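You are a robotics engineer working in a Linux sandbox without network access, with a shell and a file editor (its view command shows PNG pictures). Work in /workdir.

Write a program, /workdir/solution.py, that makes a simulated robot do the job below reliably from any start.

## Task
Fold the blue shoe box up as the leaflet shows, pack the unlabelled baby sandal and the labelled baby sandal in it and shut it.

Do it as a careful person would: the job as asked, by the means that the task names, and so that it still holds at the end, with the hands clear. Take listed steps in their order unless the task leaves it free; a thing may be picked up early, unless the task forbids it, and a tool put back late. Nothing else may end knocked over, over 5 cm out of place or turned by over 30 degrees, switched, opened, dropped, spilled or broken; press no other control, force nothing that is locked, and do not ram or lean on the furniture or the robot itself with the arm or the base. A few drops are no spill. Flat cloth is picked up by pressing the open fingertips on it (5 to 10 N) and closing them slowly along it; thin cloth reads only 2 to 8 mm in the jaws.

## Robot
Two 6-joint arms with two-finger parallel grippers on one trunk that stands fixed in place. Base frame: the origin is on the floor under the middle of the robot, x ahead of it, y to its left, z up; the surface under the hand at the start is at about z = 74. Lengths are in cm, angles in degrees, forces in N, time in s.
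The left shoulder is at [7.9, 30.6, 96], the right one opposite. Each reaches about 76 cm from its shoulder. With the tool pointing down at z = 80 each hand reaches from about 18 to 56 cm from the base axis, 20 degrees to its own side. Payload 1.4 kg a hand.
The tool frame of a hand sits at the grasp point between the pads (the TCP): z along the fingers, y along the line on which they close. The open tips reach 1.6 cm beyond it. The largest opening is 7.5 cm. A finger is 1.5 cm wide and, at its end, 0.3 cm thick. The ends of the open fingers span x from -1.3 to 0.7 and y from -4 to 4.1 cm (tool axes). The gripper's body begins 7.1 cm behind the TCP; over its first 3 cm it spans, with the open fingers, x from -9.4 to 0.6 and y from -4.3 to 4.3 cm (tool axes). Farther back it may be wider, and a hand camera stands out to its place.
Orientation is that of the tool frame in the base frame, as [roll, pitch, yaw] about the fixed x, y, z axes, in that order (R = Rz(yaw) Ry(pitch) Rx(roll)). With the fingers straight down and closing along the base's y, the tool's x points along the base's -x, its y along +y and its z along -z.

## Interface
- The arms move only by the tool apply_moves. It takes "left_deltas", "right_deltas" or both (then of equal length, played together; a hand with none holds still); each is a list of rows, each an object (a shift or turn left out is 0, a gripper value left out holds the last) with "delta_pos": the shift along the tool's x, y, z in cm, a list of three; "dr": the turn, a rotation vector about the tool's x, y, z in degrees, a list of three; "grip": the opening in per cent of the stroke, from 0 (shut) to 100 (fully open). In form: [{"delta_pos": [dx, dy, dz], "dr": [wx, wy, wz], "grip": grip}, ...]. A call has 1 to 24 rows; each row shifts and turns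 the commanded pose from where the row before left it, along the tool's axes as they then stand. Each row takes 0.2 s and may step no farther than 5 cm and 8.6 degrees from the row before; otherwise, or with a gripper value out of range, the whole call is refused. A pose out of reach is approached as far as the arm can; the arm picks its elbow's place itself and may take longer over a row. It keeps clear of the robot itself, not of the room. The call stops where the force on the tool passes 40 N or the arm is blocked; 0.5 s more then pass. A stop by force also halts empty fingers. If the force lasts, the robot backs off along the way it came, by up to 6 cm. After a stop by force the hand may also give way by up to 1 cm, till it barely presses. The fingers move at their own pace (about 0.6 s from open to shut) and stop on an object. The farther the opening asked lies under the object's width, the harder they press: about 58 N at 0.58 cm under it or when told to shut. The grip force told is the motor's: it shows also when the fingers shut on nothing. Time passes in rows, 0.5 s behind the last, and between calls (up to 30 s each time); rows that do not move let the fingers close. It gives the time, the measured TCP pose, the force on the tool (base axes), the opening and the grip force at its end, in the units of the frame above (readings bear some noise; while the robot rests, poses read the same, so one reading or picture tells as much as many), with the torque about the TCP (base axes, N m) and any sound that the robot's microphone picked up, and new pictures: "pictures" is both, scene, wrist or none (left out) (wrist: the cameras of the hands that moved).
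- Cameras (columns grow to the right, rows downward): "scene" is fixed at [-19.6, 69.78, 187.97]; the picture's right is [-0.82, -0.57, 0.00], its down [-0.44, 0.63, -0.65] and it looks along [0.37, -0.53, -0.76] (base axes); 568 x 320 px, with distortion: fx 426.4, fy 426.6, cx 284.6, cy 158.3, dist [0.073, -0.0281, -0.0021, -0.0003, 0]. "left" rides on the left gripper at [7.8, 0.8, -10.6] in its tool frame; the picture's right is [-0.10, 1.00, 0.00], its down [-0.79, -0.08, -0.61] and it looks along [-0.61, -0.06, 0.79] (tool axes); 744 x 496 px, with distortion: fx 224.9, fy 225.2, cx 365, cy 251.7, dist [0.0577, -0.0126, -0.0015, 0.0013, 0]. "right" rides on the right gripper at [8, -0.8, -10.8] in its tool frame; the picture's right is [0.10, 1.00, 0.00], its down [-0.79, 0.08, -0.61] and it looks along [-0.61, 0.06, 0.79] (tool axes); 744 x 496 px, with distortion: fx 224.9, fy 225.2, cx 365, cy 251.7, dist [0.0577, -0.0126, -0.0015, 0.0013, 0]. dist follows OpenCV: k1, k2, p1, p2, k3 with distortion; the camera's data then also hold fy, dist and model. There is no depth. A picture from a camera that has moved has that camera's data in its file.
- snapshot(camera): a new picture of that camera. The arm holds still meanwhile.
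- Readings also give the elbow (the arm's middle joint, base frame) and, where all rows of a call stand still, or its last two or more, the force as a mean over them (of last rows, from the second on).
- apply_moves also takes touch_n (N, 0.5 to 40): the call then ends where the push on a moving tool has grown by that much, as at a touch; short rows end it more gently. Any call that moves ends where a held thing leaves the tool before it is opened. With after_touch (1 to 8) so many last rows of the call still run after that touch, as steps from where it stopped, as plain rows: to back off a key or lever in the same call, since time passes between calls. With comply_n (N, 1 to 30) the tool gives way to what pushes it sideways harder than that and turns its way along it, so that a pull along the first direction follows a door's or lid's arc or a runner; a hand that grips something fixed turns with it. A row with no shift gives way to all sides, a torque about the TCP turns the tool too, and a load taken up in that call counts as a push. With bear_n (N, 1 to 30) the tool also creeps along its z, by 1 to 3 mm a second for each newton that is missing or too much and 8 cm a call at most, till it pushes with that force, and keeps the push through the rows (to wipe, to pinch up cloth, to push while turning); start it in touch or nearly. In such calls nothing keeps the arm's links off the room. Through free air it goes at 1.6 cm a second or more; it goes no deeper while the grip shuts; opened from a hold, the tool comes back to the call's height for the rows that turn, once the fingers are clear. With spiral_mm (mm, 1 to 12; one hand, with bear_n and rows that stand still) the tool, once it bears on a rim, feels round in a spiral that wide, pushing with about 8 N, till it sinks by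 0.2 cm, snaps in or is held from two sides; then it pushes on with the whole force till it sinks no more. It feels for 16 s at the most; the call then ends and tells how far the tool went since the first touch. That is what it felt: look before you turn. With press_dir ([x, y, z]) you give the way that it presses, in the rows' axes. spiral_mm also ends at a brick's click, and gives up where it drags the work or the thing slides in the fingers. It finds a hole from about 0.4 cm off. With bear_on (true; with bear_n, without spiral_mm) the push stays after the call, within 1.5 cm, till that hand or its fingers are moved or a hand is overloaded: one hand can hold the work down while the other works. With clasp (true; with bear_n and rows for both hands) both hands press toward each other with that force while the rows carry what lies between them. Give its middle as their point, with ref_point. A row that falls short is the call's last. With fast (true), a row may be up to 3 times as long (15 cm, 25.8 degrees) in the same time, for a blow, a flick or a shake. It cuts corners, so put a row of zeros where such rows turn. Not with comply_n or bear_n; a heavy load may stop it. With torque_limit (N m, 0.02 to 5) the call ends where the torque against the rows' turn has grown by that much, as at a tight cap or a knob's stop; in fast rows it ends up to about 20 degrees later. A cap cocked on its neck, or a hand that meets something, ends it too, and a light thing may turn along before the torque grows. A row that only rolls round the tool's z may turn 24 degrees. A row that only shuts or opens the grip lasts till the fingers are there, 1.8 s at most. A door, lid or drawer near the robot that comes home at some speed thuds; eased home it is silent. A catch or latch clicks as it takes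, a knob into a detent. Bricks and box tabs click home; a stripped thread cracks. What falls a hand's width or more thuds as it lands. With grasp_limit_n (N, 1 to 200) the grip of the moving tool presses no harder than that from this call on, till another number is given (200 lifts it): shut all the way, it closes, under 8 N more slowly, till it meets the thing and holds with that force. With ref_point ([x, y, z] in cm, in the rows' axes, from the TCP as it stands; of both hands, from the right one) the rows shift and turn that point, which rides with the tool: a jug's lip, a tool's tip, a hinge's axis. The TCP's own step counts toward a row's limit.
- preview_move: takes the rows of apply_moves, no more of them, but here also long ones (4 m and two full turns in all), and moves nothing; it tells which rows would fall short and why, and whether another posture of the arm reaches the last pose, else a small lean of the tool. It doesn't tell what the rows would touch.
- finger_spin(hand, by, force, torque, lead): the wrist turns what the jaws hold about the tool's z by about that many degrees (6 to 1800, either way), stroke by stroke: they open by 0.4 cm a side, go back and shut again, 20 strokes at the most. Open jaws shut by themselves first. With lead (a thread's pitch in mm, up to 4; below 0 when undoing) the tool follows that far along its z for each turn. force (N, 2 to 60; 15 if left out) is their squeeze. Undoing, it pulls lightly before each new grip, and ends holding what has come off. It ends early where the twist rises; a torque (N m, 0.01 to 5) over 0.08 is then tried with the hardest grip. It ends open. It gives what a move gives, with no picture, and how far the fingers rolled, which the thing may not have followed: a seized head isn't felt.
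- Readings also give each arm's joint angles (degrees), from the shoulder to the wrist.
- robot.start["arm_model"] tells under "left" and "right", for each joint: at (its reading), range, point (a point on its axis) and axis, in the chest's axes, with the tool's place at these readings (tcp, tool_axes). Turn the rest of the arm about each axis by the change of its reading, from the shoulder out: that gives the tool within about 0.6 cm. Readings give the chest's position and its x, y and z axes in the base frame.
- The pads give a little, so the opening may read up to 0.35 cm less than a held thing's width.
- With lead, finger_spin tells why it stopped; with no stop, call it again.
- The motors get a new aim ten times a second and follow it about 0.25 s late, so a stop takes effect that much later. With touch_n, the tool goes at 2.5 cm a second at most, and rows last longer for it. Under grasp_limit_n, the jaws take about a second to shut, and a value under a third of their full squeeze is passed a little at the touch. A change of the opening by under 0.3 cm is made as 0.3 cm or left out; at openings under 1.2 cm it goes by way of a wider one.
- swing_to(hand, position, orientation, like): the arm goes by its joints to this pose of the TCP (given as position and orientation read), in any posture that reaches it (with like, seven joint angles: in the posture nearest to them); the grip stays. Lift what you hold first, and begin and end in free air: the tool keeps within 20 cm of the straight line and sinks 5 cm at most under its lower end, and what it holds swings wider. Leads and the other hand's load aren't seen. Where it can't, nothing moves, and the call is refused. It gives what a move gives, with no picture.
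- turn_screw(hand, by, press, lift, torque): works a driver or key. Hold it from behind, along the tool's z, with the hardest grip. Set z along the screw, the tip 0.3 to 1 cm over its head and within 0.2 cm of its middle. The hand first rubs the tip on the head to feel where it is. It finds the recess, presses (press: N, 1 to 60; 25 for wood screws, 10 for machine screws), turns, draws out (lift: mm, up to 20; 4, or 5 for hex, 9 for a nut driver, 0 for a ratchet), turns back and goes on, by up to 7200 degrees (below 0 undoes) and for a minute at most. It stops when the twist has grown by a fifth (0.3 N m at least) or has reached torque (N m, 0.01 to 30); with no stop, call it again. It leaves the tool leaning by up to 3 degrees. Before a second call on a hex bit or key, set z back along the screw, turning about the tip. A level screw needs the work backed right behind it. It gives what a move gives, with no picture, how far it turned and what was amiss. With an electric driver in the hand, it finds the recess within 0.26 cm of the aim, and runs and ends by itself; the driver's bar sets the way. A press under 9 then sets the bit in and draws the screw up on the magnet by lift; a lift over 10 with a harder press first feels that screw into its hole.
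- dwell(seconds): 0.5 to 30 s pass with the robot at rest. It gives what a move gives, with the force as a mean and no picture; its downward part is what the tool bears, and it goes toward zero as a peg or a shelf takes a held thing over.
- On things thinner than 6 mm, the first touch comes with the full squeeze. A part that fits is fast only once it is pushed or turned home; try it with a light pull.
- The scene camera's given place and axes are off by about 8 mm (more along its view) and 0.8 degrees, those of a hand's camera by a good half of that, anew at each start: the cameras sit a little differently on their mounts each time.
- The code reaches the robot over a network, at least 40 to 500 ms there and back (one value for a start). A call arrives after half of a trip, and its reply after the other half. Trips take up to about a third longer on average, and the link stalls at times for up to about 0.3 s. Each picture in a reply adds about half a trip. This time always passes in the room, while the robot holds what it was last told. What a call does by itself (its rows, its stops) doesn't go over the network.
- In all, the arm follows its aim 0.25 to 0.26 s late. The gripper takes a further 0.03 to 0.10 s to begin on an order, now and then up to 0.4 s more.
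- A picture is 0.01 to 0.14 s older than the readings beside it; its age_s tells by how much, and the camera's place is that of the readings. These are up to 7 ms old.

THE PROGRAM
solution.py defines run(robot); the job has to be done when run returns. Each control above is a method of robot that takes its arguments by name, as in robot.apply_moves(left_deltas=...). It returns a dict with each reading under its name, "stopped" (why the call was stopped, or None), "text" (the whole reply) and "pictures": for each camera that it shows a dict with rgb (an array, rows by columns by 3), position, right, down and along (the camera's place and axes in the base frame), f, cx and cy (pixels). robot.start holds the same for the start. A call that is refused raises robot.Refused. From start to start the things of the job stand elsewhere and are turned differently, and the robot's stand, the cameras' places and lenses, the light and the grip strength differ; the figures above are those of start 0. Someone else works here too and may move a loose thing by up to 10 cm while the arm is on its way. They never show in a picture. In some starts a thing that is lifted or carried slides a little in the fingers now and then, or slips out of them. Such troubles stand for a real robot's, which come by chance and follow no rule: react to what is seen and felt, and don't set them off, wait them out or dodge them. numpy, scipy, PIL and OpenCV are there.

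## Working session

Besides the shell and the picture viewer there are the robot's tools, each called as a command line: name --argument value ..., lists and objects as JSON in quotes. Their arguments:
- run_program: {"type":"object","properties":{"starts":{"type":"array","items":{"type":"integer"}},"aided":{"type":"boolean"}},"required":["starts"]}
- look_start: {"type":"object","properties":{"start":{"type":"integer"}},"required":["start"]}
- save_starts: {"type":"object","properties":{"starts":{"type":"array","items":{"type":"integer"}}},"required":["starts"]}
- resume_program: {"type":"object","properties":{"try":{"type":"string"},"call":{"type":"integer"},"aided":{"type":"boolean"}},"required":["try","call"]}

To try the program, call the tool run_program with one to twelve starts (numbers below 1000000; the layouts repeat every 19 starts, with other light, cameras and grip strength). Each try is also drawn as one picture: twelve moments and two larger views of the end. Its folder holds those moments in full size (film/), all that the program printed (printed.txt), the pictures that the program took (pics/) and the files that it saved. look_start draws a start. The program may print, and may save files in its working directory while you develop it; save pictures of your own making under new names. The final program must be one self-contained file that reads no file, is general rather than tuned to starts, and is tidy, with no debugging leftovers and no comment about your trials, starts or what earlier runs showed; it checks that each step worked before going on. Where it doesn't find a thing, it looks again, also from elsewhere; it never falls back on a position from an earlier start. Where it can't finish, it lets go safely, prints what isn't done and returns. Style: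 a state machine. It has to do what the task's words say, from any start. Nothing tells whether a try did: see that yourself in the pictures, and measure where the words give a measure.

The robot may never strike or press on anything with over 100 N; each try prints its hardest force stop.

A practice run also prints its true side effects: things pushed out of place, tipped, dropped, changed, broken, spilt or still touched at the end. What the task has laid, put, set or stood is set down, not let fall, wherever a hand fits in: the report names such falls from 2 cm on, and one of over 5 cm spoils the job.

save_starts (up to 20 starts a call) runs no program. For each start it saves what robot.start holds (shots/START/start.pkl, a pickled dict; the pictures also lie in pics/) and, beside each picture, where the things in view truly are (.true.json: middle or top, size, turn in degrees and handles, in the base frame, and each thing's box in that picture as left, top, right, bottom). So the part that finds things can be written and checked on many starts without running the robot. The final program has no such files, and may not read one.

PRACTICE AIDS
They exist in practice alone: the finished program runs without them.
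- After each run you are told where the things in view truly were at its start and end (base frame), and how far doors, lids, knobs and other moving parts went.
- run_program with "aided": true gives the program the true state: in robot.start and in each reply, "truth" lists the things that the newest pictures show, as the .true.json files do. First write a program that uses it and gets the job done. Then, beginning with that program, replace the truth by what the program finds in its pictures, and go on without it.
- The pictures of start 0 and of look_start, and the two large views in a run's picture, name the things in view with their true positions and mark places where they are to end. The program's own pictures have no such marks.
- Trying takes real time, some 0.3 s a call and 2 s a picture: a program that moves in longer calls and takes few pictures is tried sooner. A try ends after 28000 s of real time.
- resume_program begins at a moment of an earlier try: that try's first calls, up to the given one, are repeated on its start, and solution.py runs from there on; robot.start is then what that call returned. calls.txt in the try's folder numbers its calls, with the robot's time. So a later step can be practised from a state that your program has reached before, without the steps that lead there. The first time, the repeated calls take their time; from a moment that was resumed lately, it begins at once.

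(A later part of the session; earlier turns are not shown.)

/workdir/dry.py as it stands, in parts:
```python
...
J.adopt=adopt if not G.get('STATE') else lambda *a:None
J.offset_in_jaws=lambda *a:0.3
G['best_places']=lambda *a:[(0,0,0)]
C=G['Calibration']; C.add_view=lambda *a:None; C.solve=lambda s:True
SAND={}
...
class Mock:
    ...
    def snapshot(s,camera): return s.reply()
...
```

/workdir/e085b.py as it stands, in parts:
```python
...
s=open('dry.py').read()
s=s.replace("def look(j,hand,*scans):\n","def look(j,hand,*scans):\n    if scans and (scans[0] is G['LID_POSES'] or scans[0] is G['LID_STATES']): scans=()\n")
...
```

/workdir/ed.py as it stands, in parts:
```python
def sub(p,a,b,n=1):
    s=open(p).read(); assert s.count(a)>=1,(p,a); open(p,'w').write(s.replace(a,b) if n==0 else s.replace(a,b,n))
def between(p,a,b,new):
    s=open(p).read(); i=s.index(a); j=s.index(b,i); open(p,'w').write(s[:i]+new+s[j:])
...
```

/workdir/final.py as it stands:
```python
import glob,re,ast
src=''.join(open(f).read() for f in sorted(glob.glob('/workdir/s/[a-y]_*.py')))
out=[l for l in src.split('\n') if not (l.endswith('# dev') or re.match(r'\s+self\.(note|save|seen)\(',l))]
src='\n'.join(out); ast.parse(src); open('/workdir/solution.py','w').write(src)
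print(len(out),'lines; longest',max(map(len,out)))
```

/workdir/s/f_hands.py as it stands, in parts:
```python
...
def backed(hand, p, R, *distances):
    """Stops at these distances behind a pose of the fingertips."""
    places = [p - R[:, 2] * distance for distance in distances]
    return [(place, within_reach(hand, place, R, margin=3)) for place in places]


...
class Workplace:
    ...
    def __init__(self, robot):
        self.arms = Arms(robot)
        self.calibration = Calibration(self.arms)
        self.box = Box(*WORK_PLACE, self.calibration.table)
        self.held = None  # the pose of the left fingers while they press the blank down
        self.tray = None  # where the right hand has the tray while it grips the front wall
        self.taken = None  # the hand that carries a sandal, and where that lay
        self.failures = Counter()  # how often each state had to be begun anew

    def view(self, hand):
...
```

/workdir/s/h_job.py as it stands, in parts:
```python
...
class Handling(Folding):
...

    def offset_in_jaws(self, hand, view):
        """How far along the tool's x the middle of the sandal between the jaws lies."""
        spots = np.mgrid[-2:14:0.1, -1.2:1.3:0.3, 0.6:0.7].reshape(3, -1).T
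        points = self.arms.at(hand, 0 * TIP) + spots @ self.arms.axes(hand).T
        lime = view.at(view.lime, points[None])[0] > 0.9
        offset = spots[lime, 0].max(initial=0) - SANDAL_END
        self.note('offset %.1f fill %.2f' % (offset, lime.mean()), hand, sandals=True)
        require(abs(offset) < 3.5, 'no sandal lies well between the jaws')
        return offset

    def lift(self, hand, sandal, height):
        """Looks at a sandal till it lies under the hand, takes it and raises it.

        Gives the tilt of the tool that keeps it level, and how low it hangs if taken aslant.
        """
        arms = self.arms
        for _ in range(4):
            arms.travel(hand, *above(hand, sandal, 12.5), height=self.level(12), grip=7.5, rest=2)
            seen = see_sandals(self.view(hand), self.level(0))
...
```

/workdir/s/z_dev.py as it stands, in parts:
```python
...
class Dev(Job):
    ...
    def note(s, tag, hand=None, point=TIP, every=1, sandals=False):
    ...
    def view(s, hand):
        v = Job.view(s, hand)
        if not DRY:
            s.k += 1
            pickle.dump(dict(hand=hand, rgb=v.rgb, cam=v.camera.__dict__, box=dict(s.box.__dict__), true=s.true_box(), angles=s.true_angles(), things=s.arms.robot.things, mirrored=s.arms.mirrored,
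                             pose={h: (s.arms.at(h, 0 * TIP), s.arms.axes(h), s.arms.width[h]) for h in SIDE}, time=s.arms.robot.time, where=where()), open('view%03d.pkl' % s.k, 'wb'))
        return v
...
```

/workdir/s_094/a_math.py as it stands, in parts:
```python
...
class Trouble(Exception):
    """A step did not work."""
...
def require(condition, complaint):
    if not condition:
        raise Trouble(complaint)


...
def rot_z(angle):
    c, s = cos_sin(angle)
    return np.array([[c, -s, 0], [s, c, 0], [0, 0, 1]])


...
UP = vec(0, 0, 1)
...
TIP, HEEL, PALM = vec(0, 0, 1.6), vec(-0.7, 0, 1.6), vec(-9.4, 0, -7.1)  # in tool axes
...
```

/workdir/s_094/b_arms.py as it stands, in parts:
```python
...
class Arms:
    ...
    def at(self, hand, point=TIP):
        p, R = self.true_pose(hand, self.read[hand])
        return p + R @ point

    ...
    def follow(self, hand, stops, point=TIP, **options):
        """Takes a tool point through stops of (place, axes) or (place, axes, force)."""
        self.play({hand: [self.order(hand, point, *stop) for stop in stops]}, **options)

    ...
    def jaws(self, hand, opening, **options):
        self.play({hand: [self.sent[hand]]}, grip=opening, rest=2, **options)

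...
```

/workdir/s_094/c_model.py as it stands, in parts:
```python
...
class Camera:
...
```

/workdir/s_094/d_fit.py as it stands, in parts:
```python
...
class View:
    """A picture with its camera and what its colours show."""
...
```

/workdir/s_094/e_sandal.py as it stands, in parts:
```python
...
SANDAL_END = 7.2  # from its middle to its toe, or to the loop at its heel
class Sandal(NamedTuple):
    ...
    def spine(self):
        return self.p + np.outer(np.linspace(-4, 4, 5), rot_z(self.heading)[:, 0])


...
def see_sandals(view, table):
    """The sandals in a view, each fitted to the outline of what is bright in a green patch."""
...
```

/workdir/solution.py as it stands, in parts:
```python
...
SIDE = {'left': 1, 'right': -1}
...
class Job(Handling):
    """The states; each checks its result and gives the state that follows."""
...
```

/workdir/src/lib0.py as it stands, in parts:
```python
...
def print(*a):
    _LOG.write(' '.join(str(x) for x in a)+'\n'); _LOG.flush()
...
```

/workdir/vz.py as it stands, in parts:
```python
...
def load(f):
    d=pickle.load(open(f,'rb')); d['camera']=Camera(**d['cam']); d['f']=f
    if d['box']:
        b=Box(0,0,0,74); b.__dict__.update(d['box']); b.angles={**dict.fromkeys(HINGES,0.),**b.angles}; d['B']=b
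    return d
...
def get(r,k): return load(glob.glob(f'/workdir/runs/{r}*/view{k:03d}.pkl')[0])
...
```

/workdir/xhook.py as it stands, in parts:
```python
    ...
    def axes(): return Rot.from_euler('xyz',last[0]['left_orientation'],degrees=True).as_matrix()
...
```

View /workdir/v/a.png

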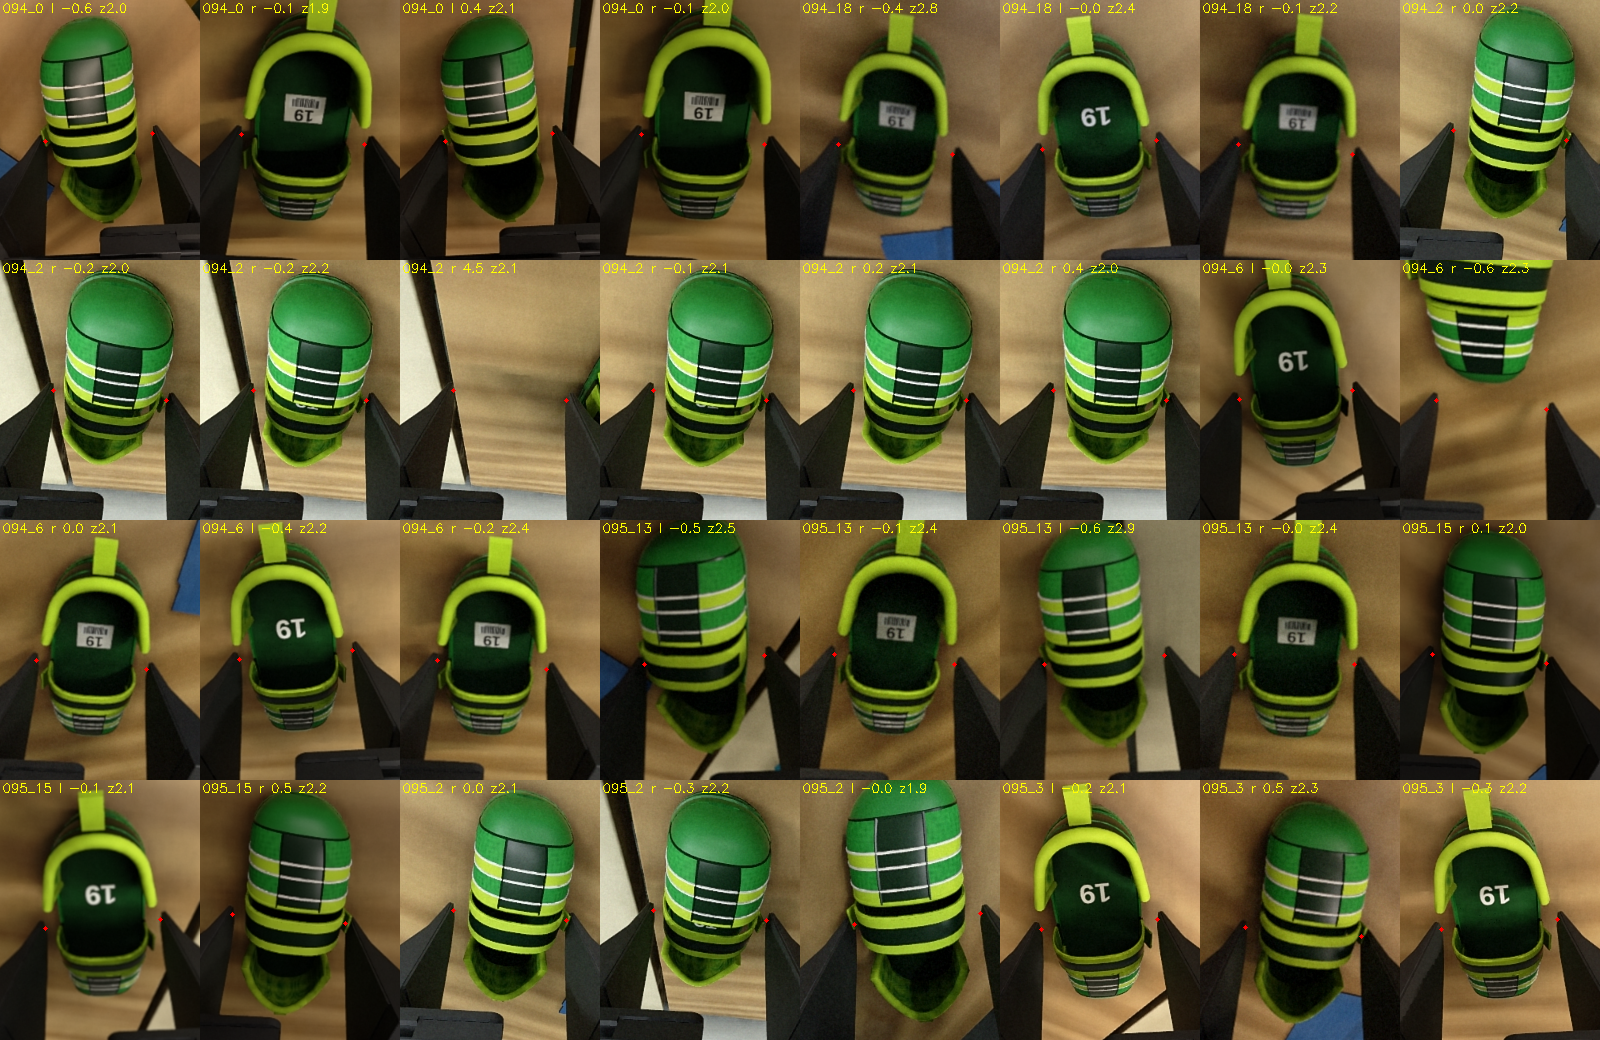

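```bash
cd /workdir && cat > x5.py <<'E'
exec(open('/workdir/vz.py').read())
import json
def waist(view,s,lim=4.4):
    across=rot_z(s.heading)[:,1]; ys=np.arange(-lim,lim+.01,.1)
    pts=s.spine()[1:4,None]+2.5*UP+np.outer(ys,across)
    g=ys[(view.at(view.green,pts)>.5).any(0)]
    return across*(g.min()+g.max())/2, g.max()-g.min()
prev=None
for f in sorted(glob.glob('runs/09[345]*/view*.pkl')):
    d=pickle.load(open(f,'rb'))
    if not d['where'].startswith('lift'): continue
    p,R,w=d['pose'][d['hand']]; cam=Camera(**d['cam']); v=View(d['rgb'],cam); z=d['box']['origin'][2]
    if p[2]>81:
        S=see_sandals(v,z)
        if S: s=min(S,key=lambda s:np.linalg.norm(s.p-p)); prev=(s,*waist(v,s))
        continue
    ys=np.arange(-4.2,4.2,.1); pts=np.array([[[x,y,0.8] for y in ys] for x in np.arange(0.5,2.1,.5)])@R.T+p
    g=(v.at(v.green,pts)>.5).any(0)
    if not g.any(): continue
    spots=np.mgrid[-6:7:.5,-3:3.1:.5,0.6:.7].reshape(3,-1).T
    print(f[5:17],d['hand'][0],'seen lat %.2f'%((ys[g].min()+ys[g].max())/2),'w %.1f'%(ys[g].max()-ys[g].min()),'| corr %.2f w %.1f'%(prev[1]@R[:,1],prev[2]),'| hand err %.2f'%((prev[0].p-(p+R@TIP))*(1,1,0)@R[:,1]),'z %.1f'%((p+R@TIP)[2]-z),'cover %.2f'%v.at(v.green,(p+spots@R.T)[None]).mean())
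# release check
d=get('095_start13',50)
for f in sorted(glob.glob('runs/09[345]*/view*.pkl')):
    d=pickle.load(open(f,'rb'))
    if d['where'].startswith('lift') and d['hand']=='left' and not d['mirrored']: break
p,R,w=d['pose']['left']; cam=Camera(**d['cam'])
for f in sorted(glob.glob('runs/09[89]_*/pics/*left.png')+glob.glob('runs/100_*/pics/*left.png'))+['runs/096_start100/pics/%d_left.png'%k for k in (413,416,418,420,494,496)]:
    v=View(np.ascontiguousarray(cv2.imread(f)[...,::-1]),cam)
    print(f,'%.2f'%v.at(v.green,(p+spots@R.T)[None]).mean())
E
python3 x5.py
```

```text
094_start0/v l seen lat -0.60 w 6.0 | corr -0.20 w 5.4 | hand err -0.06 z 2.1 cover 0.64
094_start0/v r seen lat -0.05 w 6.5 | corr -0.15 w 6.1 | hand err 0.05 z 2.0 cover 0.52
094_start0/v l seen lat -0.45 w 6.1 | corr -0.10 w 5.4 | hand err 0.11 z 2.2 cover 0.49
094_start0/v r seen lat -0.05 w 6.5 | corr -0.30 w 6.4 | hand err -0.02 z 2.1 cover 0.51
094_start18/ r seen lat -0.20 w 5.8 | corr -0.10 w 6.2 | hand err 0.18 z 2.7 cover 0.52
094_start18/ l seen lat -0.00 w 7.2 | corr 0.00 w 6.2 | hand err -0.11 z 2.2 cover 0.60
094_start18/ r seen lat -0.05 w 6.5 | corr -0.30 w 6.4 | hand err 0.11 z 2.1 cover 0.58
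094_start2/v r seen lat 0.05 w 7.5 | corr 0.15 w 6.3 | hand err 0.10 z 2.1 cover 0.68
094_start2/v r seen lat -0.20 w 7.2 | corr 0.15 w 6.3 | hand err 0.01 z 2.0 cover 0.65
094_start2/v r seen lat -0.20 w 7.0 | corr -0.50 w 7.6 | hand err 0.02 z 2.2 cover 0.66
094_start2/v r seen lat -0.10 w 7.4 | corr 0.10 w 6.4 | hand err -0.06 z 2.1 cover 0.68
094_start2/v r seen lat 0.20 w 6.2 | corr 0.10 w 6.4 | hand err -0.02 z 2.1 cover 0.66
094_start2/v r seen lat 0.45 w 6.5 | corr 0.10 w 5.6 | hand err -0.07 z 2.1 cover 0.68
094_start6/v l seen lat 0.05 w 5.3 | corr -0.10 w 6.2 | hand err 0.09 z 2.2 cover 0.58
094_start6/v r seen lat 0.05 w 6.3 | corr -0.15 w 6.1 | hand err -0.06 z 2.0 cover 0.62
094_start6/v l seen lat -0.35 w 6.3 | corr -0.10 w 6.2 | hand err -0.04 z 2.0 cover 0.63
094_start6/v r seen lat -0.20 w 6.4 | corr -0.15 w 6.3 | hand err -0.00 z 2.2 cover 0.63
095_start13/ l seen lat -0.45 w 5.9 | corr -0.25 w 5.5 | hand err 0.34 z 2.4 cover 0.68
095_start13/ r seen lat -0.05 w 6.3 | corr -0.10 w 6.2 | hand err -0.14 z 2.2 cover 0.56
095_start13/ l seen lat -0.55 w 5.7 | corr -0.25 w 5.7 | hand err 0.01 z 2.7 cover 0.64
095_start13/ r seen lat -0.00 w 6.4 | corr -0.25 w 6.5 | hand err 0.08 z 2.2 cover 0.59
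095_start15/ r seen lat 0.15 w 6.3 | corr -0.05 w 5.7 | hand err -0.05 z 2.0 cover 0.67
095_start15/ l seen lat -0.05 w 6.3 | corr -0.00 w 6.2 | hand err 0.00 z 2.0 cover 0.59
095_start15/ r seen lat 0.50 w 6.4 | corr 0.20 w 6.2 | hand err 0.11 z 2.1 cover 0.72
095_start2/v r seen lat 0.05 w 7.5 | corr 0.15 w 6.3 | hand err 0.07 z 2.0 cover 0.67
095_start2/v r seen lat -0.25 w 6.9 | corr -0.55 w 7.7 | hand err -0.09 z 2.1 cover 0.67
095_start2/v l seen lat -0.00 w 7.4 | corr -0.40 w 6.2 | hand err 0.10 z 1.9 cover 0.69
095_start3/v l seen lat -0.20 w 6.2 | corr -0.10 w 5.8 | hand err 0.07 z 2.0 cover 0.61
095_start3/v r seen lat 0.50 w 6.2 | corr -0.05 w 5.7 | hand err 0.14 z 2.2 cover 0.63
095_start3/v l seen lat -0.25 w 6.3 | corr -0.10 w 5.8 | hand err 0.05 z 2.0 cover 0.59
095_start3/v r seen lat 0.55 w 6.3 | corr -0.05 w 5.7 | hand err 0.17 z 2.3 cover 0.70
runs/098_start100/pics/410_left.png 0.52
runs/098_start100/pics/412_left.png 0.45
runs/098_start100/pics/417_left.png 0.37
runs/099_start100/pics/410_left.png 0.52
runs/099_start100/pics/414_left.png 0.48
runs/099_start100/pics/417_left.png 0.14
runs/100_start100/pics/410_left.png 0.52
runs/100_start100/pics/412_left.png 0.45
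runs/100_start100/pics/415_left.png 0.38
runs/096_start100/pics/413_left.png 0.44
runs/096_start100/pics/416_left.png 0.43
runs/096_start100/pics/418_left.png 0.43
runs/096_start100/pics/420_left.png 0.44
runs/096_start100/pics/494_left.png 0.23
runs/096_start100/pics/496_left.png 0.00
```

```bash
cd /workdir && python3 - <<'E'
import cv2,numpy as np,glob
F=sorted(glob.glob('runs/09[89]_*/pics/*left.png')+glob.glob('runs/100_*/pics/*left.png'))
T=[cv2.imread(f)[60:400,240:490] for f in F[:6]+F[8:]]
cv2.imwrite('v/a.png',np.hstack(T))
E
```

```text
(no output)
```

View /workdir/v/a.png

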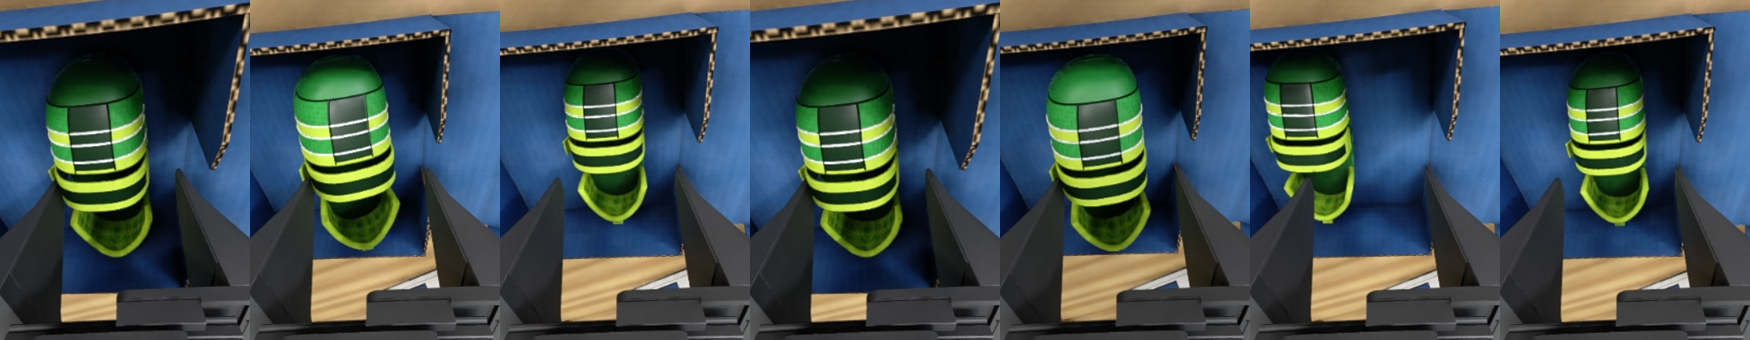

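```bash
cd /workdir && cp -r s s_096 && python3 - <<'E'
from ed import *
between(H,"    def offset_in_jaws(self, hand, view):","    def lift(self, hand, sandal, height):",'''    def along_jaws(self, hand, view, width):
        """Where along the tool's x a sandal shows, in a strip that runs between the jaws."""
        spots = np.mgrid[-12:14:0.1, -width / 2:width / 2 + 0.1:0.3, 0.6:0.7].reshape(3, -1).T
        points = self.arms.at(hand, 0 * TIP) + spots @ self.arms.axes(hand).T
        return spots[view.at(view.lime, points[None])[0] > 0.9, 0]

    def offset_in_jaws(self, hand, view):
        """How far along the tool's x the middle of the sandal between the jaws lies."""
        along = self.along_jaws(hand, view, 2.4)
        offset = along.max(initial=0) - SANDAL_END
        self.note('offset %.1f far %.1f' % (offset, along.min(initial=0)), hand, sandals=True)
        require(abs(offset) < 3.5 and along.min() < -1, 'no sandal lies well between the jaws')
        return offset

''')
sub(H,'''        self.taken = None
        arms.follow(hand, backed(hand, p, R, 1, 3, 6, 9, 11), rest=2)
''','''        self.leave_sandal(hand, p, R)

    def leave_sandal(self, hand, p, R):
        """Draws the open jaws off; a sandal that rises with a finger is set down once more."""
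        for _ in range(5):
            far_end = self.along_jaws(hand, self.view(hand), 6).min(initial=0)
            self.arms.follow(hand, backed(hand, p, R, 1, 3, 5, 7), rest=2)
            receded = self.along_jaws(hand, self.view(hand), 6).min(initial=9) - far_end
            self.note('leave %.1f %.1f' % (far_end, receded), hand, sandals=True)
            if receded > 2:
                self.taken = None
                self.arms.follow(hand, backed(hand, p, R, 9, 11), rest=2)
                return
            self.arms.follow(hand, backed(hand, p, R, 5, 3, 1, 0), rest=2)
        raise Trouble('a sandal hangs on a finger')
''')
s=open('dry.py').read().replace("J.offset_in_jaws=lambda *a:0.3\n","J.offset_in_jaws=lambda *a:0.3\nJ.along_jaws=lambda *a:np.array([])\n"); open('dry.py','w').write(s)
E
grep -n "class Calibration" -A32 s/d_fit.py | cut -c1-120
cat > x6.py <<'E'
exec(open('/workdir/vz.py').read())
def along(v,p,R,width):
    spots = np.mgrid[-12:14:0.1, -width / 2:width / 2 + 0.1:0.3, 0.6:0.7].reshape(3, -1).T
    return spots[v.at(v.lime,(p+spots@R.T)[None])[0]>.9,0]
o=[]
for f in sorted(glob.glob('runs/09[2345]*/view*.pkl')):
    d=pickle.load(open(f,'rb'))
    if not (d['where'].startswith('lift') or '<stow' in d['where']): continue
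    p,R,w=d['pose'][d['hand']]
    if d['where'].startswith('lift') and p[2]>81: continue
    v=View(d['rgb'],Camera(**d['cam'])); o.append('%s%.1f/%.1f'%(d['where'][1],along(v,p,R,2.4).min(initial=9),along(v,p,R,6).min(initial=9)))
print(' '.join(o))
for f in sorted(glob.glob('runs/09[345]*/view*.pkl')):
    d=pickle.load(open(f,'rb'))
    if d['where'].startswith('lift') and d['hand']=='left' and not d['mirrored']: break
p,R,w=d['pose']['left']; cam=Camera(**d['cam'])
for f in sorted(glob.glob('runs/09[89]_*/pics/*left.png')+glob.glob('runs/100_*/pics/*left.png'))+['runs/096_start100/pics/%d_left.png'%k for k in (413,416,418,420,494,496)]:
    v=View(np.ascontiguousarray(cv2.imread(f)[...,::-1]),cam)
    print(f[5:8],f[-12:-9],'%.1f'%along(v,p,R,6).min(initial=9),end='; ')
E
python3 x6.py
```

```text
194:class Calibration:
195-    """Finds joint offsets, camera mounts and the table's height from views of the flat blank."""
196-
197-    LIKELY = vec(1.2, 3, 3, 3.5, 2, 3.5, 0.45, 0.45, 0.45, 0.45, 0.45, 0.45)
198-    VIEW_NOISE = np.diag(vec(0.15, 0.15, 0.12, 0.25, 0.25, 0.17) ** 2)
199-
200-    def __init__(self, arms):
201-        self.errors = {hand: np.zeros(12) for hand in SIDE}
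202-        self.mounts, self.brightest, self.views, self.places, self.table = {}, {}, [], [], 74.0
203-        for hand in SIDE:
204-            rgb, camera = arms.seen(arms.robot.start['pictures'][arms.real(hand)])
205-            start = arms.reflect(read_pose(arms.robot.start, arms.real(hand)))
206-            self.mounts[hand], self.brightest[hand] = camera.within(*start), rgb.max(2)
207-
208-    def camera(self, hand, joints, errors=None):
209-        errors = self.errors[hand] if errors is None else errors
210-        return self.mounts[hand].moved(errors[6:]).on(*forward(hand, joints + errors[:6]))
211-
212-    def add_view(self, hand, joints, rgb):
213-        """Takes in a view of the blank at its latest place, made with open jaws."""
214-        view, flat = View(rgb, self.camera(hand, joints)), dict.fromkeys(HINGES, 0)
215-        around = self.places[-1][:, None] + np.outer((1, 1, 2), np.arange(-7.5, 8, 1.5))
216-        guesses = best_places([view], flat, self.table, *around)[:3]
217-        fit = max((Fit(view, view.camera.within(vec(x, y, self.table), rot_z(yaw)), flat,
218-                       np.diag(vec(3, 3, 3, 8, 8, 8) ** 2), {}, FAR_REACHES)
219-                   for x, y, yaw in guesses + self.places[-1:]), key=score_of)
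220-        self.brightest[hand] = np.maximum(self.brightest[hand], rgb.max(2))
221-        if fit.good and fit.score > 60:
222-            spread = 4 * np.linalg.inv(fit.sureness)[:6, :6] + self.VIEW_NOISE
223-            self.views.append((hand, joints, len(self.places) - 1, fit.camera,
224-                               np.linalg.inv(np.linalg.cholesky(spread))))
225-        return fit  # dev
226-
o-5.7/-5.7 o-6.7/-6.7 o-5.8/-5.8 o-8.6/-8.6 o-8.5/-8.5 o-8.9/-8.9 o-5.7/-5.7 o-6.0/-6.0 i-8.0/-8.0 i-6.2/-6.2 i-7.9/-7.9 o-8.4/-8.4 i-6.0/-6.0 o-6.1/-6.3 i-5.5/-5.5 i-5.7/-5.7 o-6.0/-6.0 i-5.8/-5.8 o-4.8/-5.9 i-7.3/-7.3 i-5.6/-5.6 o-6.2/-6.2 i-6.0/-6.0 o-6.0/-6.0 i9.0/9.0 i-6.0/-6.0 o-6.0/-6.0 i-5.6/-5.6 o-5.9/-5.9 i-5.6/-5.6 o-5.8/-5.8 i-5.6/-5.6 i2.2/2.2 i-5.8/-5.9 i-6.1/-6.1 o-6.1/-6.1 i-5.9/-5.9 o-6.0/-6.0 i-8.3/-8.3 i-5.7/-5.7 i-7.4/-7.4 o-7.5/-7.5 i-6.0/-6.0 o-6.3/-6.4 i-8.9/-8.9 i-5.8/-5.8 o-4.3/-4.3 i-9.1/-9.1 o-9.5/-9.5 i-7.7/-7.7 i-5.9/-5.9 o-6.0/-6.0 i-9.0/-9.0 o-9.0/-9.0 i-5.8/-5.8 i-8.5/-8.5 i-5.8/-5.8 o-5.9/-5.9 i-8.6/-8.6 o-8.8/-8.8
098 410 -7.4; 098 412 -6.4; 098 417 -3.5; 099 410 -7.4; 099 414 -6.6; 099 417 -2.2; 100 410 -7.4; 100 412 -6.4; 100 415 -3.7; 096 413 -6.3; 096 416 -6.3; 096 418 -6.3; 096 420 -6.3; 096 494 -3.2; 096 496 9.0; 
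```

```bash
cd /workdir && python3 final.py && cat >> solution.py <<'E'


def run(robot):
    class Wrap:
        def __init__(s):
            s.start = {**robot.start, 'pictures': {h: robot.snapshot(camera=h)['pictures'][h] for h in SIDE}}
        def __getattr__(s, n): return getattr(robot, n)
    j = Job(Wrap())
    along = j.along_jaws
    def told(*a):
        r = along(*a); print('far', r.min(initial=9).round(1), j.arms.at('left').round(1)); return r
    j.along_jaws = told
    j.leave_sandal('left', j.arms.at('left'), j.arms.axes('left'))
E
```

```text
1952 lines; longest 100
```

resume_program --try "096_start100" --call 356

```text
start 100: the program ran to its end; ended at 838 s after 14 calls; force stops 0; side effects: none; picture: runs/101_start100/film.png
truly, at the start (base frame, cm): blue shoe box middle [47.9, -10.7, 74.1], turned 9.0 degrees; unlabelled baby sandal middle [31.6, 31.7, 76.6], turned 125.0 degrees; blue shoe box inside top [47.9, -10.5, 74.2], turned 9.0 degrees; labelled baby sandal middle [57.0, -44.5, 76.6], turned -97.0 degrees; blue shoe box left front ear middle [38.0, -24.2, 74.1], turned to -0.0 degrees (shut 90.0, open 0.0); blue shoe box left back ear middle [34.2, -1.1, 74.1], turned to 0.0 degrees (shut 90.0, open 0.0); blue shoe box left lid wing middle [33.2, 12.0, 74.1], turned to -0.0 degrees (shut 90.0, open 0.0); blue shoe box left side middle [36.1, -12.6, 74.1], turned to -0.0 degrees (shut 90.0, open 0.0); blue shoe box front wall middle [49.9, -22.9, 74.1], turned to -0.0 degrees (shut 90.0, open 0.0); blue shoe box wall top middle [50.5, -26.5, 74.1], turned to -0.0 degrees (shut 90.0, open 0.0); blue shoe box inner wall middle [51.1, -30.0, 74.1], turned to -0.0 degrees (shut 90.0, open 0.0); blue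 shoe box lid middle [44.0, 13.3, 74.1], turned to -0.0 degrees (shut 90.0, open 0.0); blue shoe box back wall middle [45.9, 1.5, 74.1], turned to -0.0 degrees (shut 90.0, open 0.0); blue shoe box right front ear middle [61.6, -20.3, 74.1], turned to -0.0 degrees (shut 90.0, open 0.0); blue shoe box lid flap middle [42.1, 24.7, 74.1], turned to 0.0 degrees (shut 90.0, open 0.0); blue shoe box right side middle [59.7, -8.8, 74.1], turned to -0.0 degrees (shut 90.0, open 0.0)
truly, at the end (base frame, cm): blue shoe box middle [40.1, -8.4, 74.1], turned -29.0 degrees; unlabelled baby sandal middle [41.2, -6.0, 76.9], turned 60.0 degrees; blue shoe box inside top [40.1, -8.3, 74.2], turned -29.0 degrees; labelled baby sandal middle [41.2, -51.7, 76.6], turned -89.0 degrees; blue shoe box left back ear middle [39.4, 2.2, 77.5], turned to 86.2 degrees (shut 90.0, open 0.0); blue shoe box left side middle [32.5, -4.2, 77.5], turned to 89.2 degrees (shut 90.0, open 0.0); blue shoe box right back ear middle [49.4, -3.5, 77.5], turned to 87.8 degrees (shut 90.0, open 0.0); blue shoe box back wall middle [45.9, 2.0, 75.7], turned to 29.0 degrees (shut 90.0, open 0.0); blue shoe box wall top middle [35.8, -16.1, 80.8], turned to 87.4 degrees (shut 90.0, open 0.0); blue shoe box right side middle [47.6, -12.7, 77.5], turned to 89.2 degrees (shut 90.0, open 0.0); blue shoe box inner wall middle [35.9, -15.8, 77.5], turned to 91.9 degrees (shut 90.0, open 0.0); blue shoe box front wall middle [35.6, -16.4, 77.5], turned to 89.6 degrees (shut 90.0, open 0.0); blue shoe box left front ear middle [30.8, -13.3, 77.5], turned to 89.6 degrees (shut 90.0, open 0.0); blue shoe box left lid wing middle [43.3, 14.6, 83.9], turned to 86.4 degrees (shut 90.0, open 0.0); blue shoe box lid middle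 [51.0, 11.2, 81.3], turned to -1.4 degrees (shut 90.0, open 0.0); blue shoe box right lid wing middle [57.9, 6.4, 83.9], turned to 86.8 degrees (shut 90.0, open 0.0)
truly, parts that move: blue shoe box left front ear turns from 90 (shut) to 0 (open) degrees: -0 at the start, -0 to 89.6 on the way, 89.6 at the end; blue shoe box left back ear turns from 90 (shut) to 0 (open) degrees: 0 at the start, 0 to 86.3 on the way, 86.2 at the end; blue shoe box left lid wing turns from 90 (shut) to 0 (open) degrees: -0 at the start, -0 to 86.4 on the way, 86.4 at the end; blue shoe box left side turns from 90 (shut) to 0 (open) degrees: -0 at the start, -0 to 89.2 on the way, 89.2 at the end; blue shoe box front wall turns from 90 (shut) to 0 (open) degrees: -0 at the start, -0 to 89.6 on the way, 89.6 at the end; blue shoe box wall top turns from 90 (shut) to 0 (open) degrees: -0 at the start, -0 to 87.4 on the way, 87.4 at the end; blue shoe box inner wall turns from 90 (shut) to 0 (open) degrees: -0 at the start, -0 to 91.9 on the way, 91.9 at the end; blue shoe box lid turns from 90 (shut) to 0 (open) degrees: -0 at the start, -1.4 to -0 on the way, -1.4 at the end
far -7.5 [42.  -5.1 77.1]
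far -6.6 [41.  -4.4 81.5]
far -8.2 [41.4 -5.1 77. ]
far -6.4 [40.9 -4.6 81.5]
far -7.6 [41.6 -5.4 77. ]
far -3.6 [41.  -4.9 81.4]
```

```bash
cd /workdir && sed -i 's/if receded > 2:/if receded > 2.6:/' s/h_job.py && python3 mk.py 'j.limit=6; GO' && timeout 250 python3 dry.py 12 2>&1 | grep -E "Error|Trace|TROUBLE|cannot|packed|Not done" | head; python3 final.py && python3 unused.py; cp solution.py v/final_102.py; grep -n "def leave_sandal" -A13 solution.py
```

```text
The sandals are packed and the box is shut.
1952 lines; longest 100
unused: ['__init__', 'calibrate', 'ears', 'far_side', 'lay_out', 'near_side', 'pack', 'run', 'search', 'shut', 'wings']
[]
1589:    def leave_sandal(self, hand, p, R):
1590-        """Draws the open jaws off; a sandal that rises with a finger is set down once more."""
1591-        for _ in range(5):
1592-            far_end = self.along_jaws(hand, self.view(hand), 6).min(initial=0)
1593-            self.arms.follow(hand, backed(hand, p, R, 1, 3, 5, 7), rest=2)
1594-            receded = self.along_jaws(hand, self.view(hand), 6).min(initial=9) - far_end
1595-            if receded > 2.6:
1596-                self.taken = None
1597-                self.arms.follow(hand, backed(hand, p, R, 9, 11), rest=2)
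1598-                return
1599-            self.arms.follow(hand, backed(hand, p, R, 5, 3, 1, 0), rest=2)
1600-        raise Trouble('a sandal hangs on a finger')
1601-
1602-    def in_the_way(self, hand, sandal, margin=0):
```

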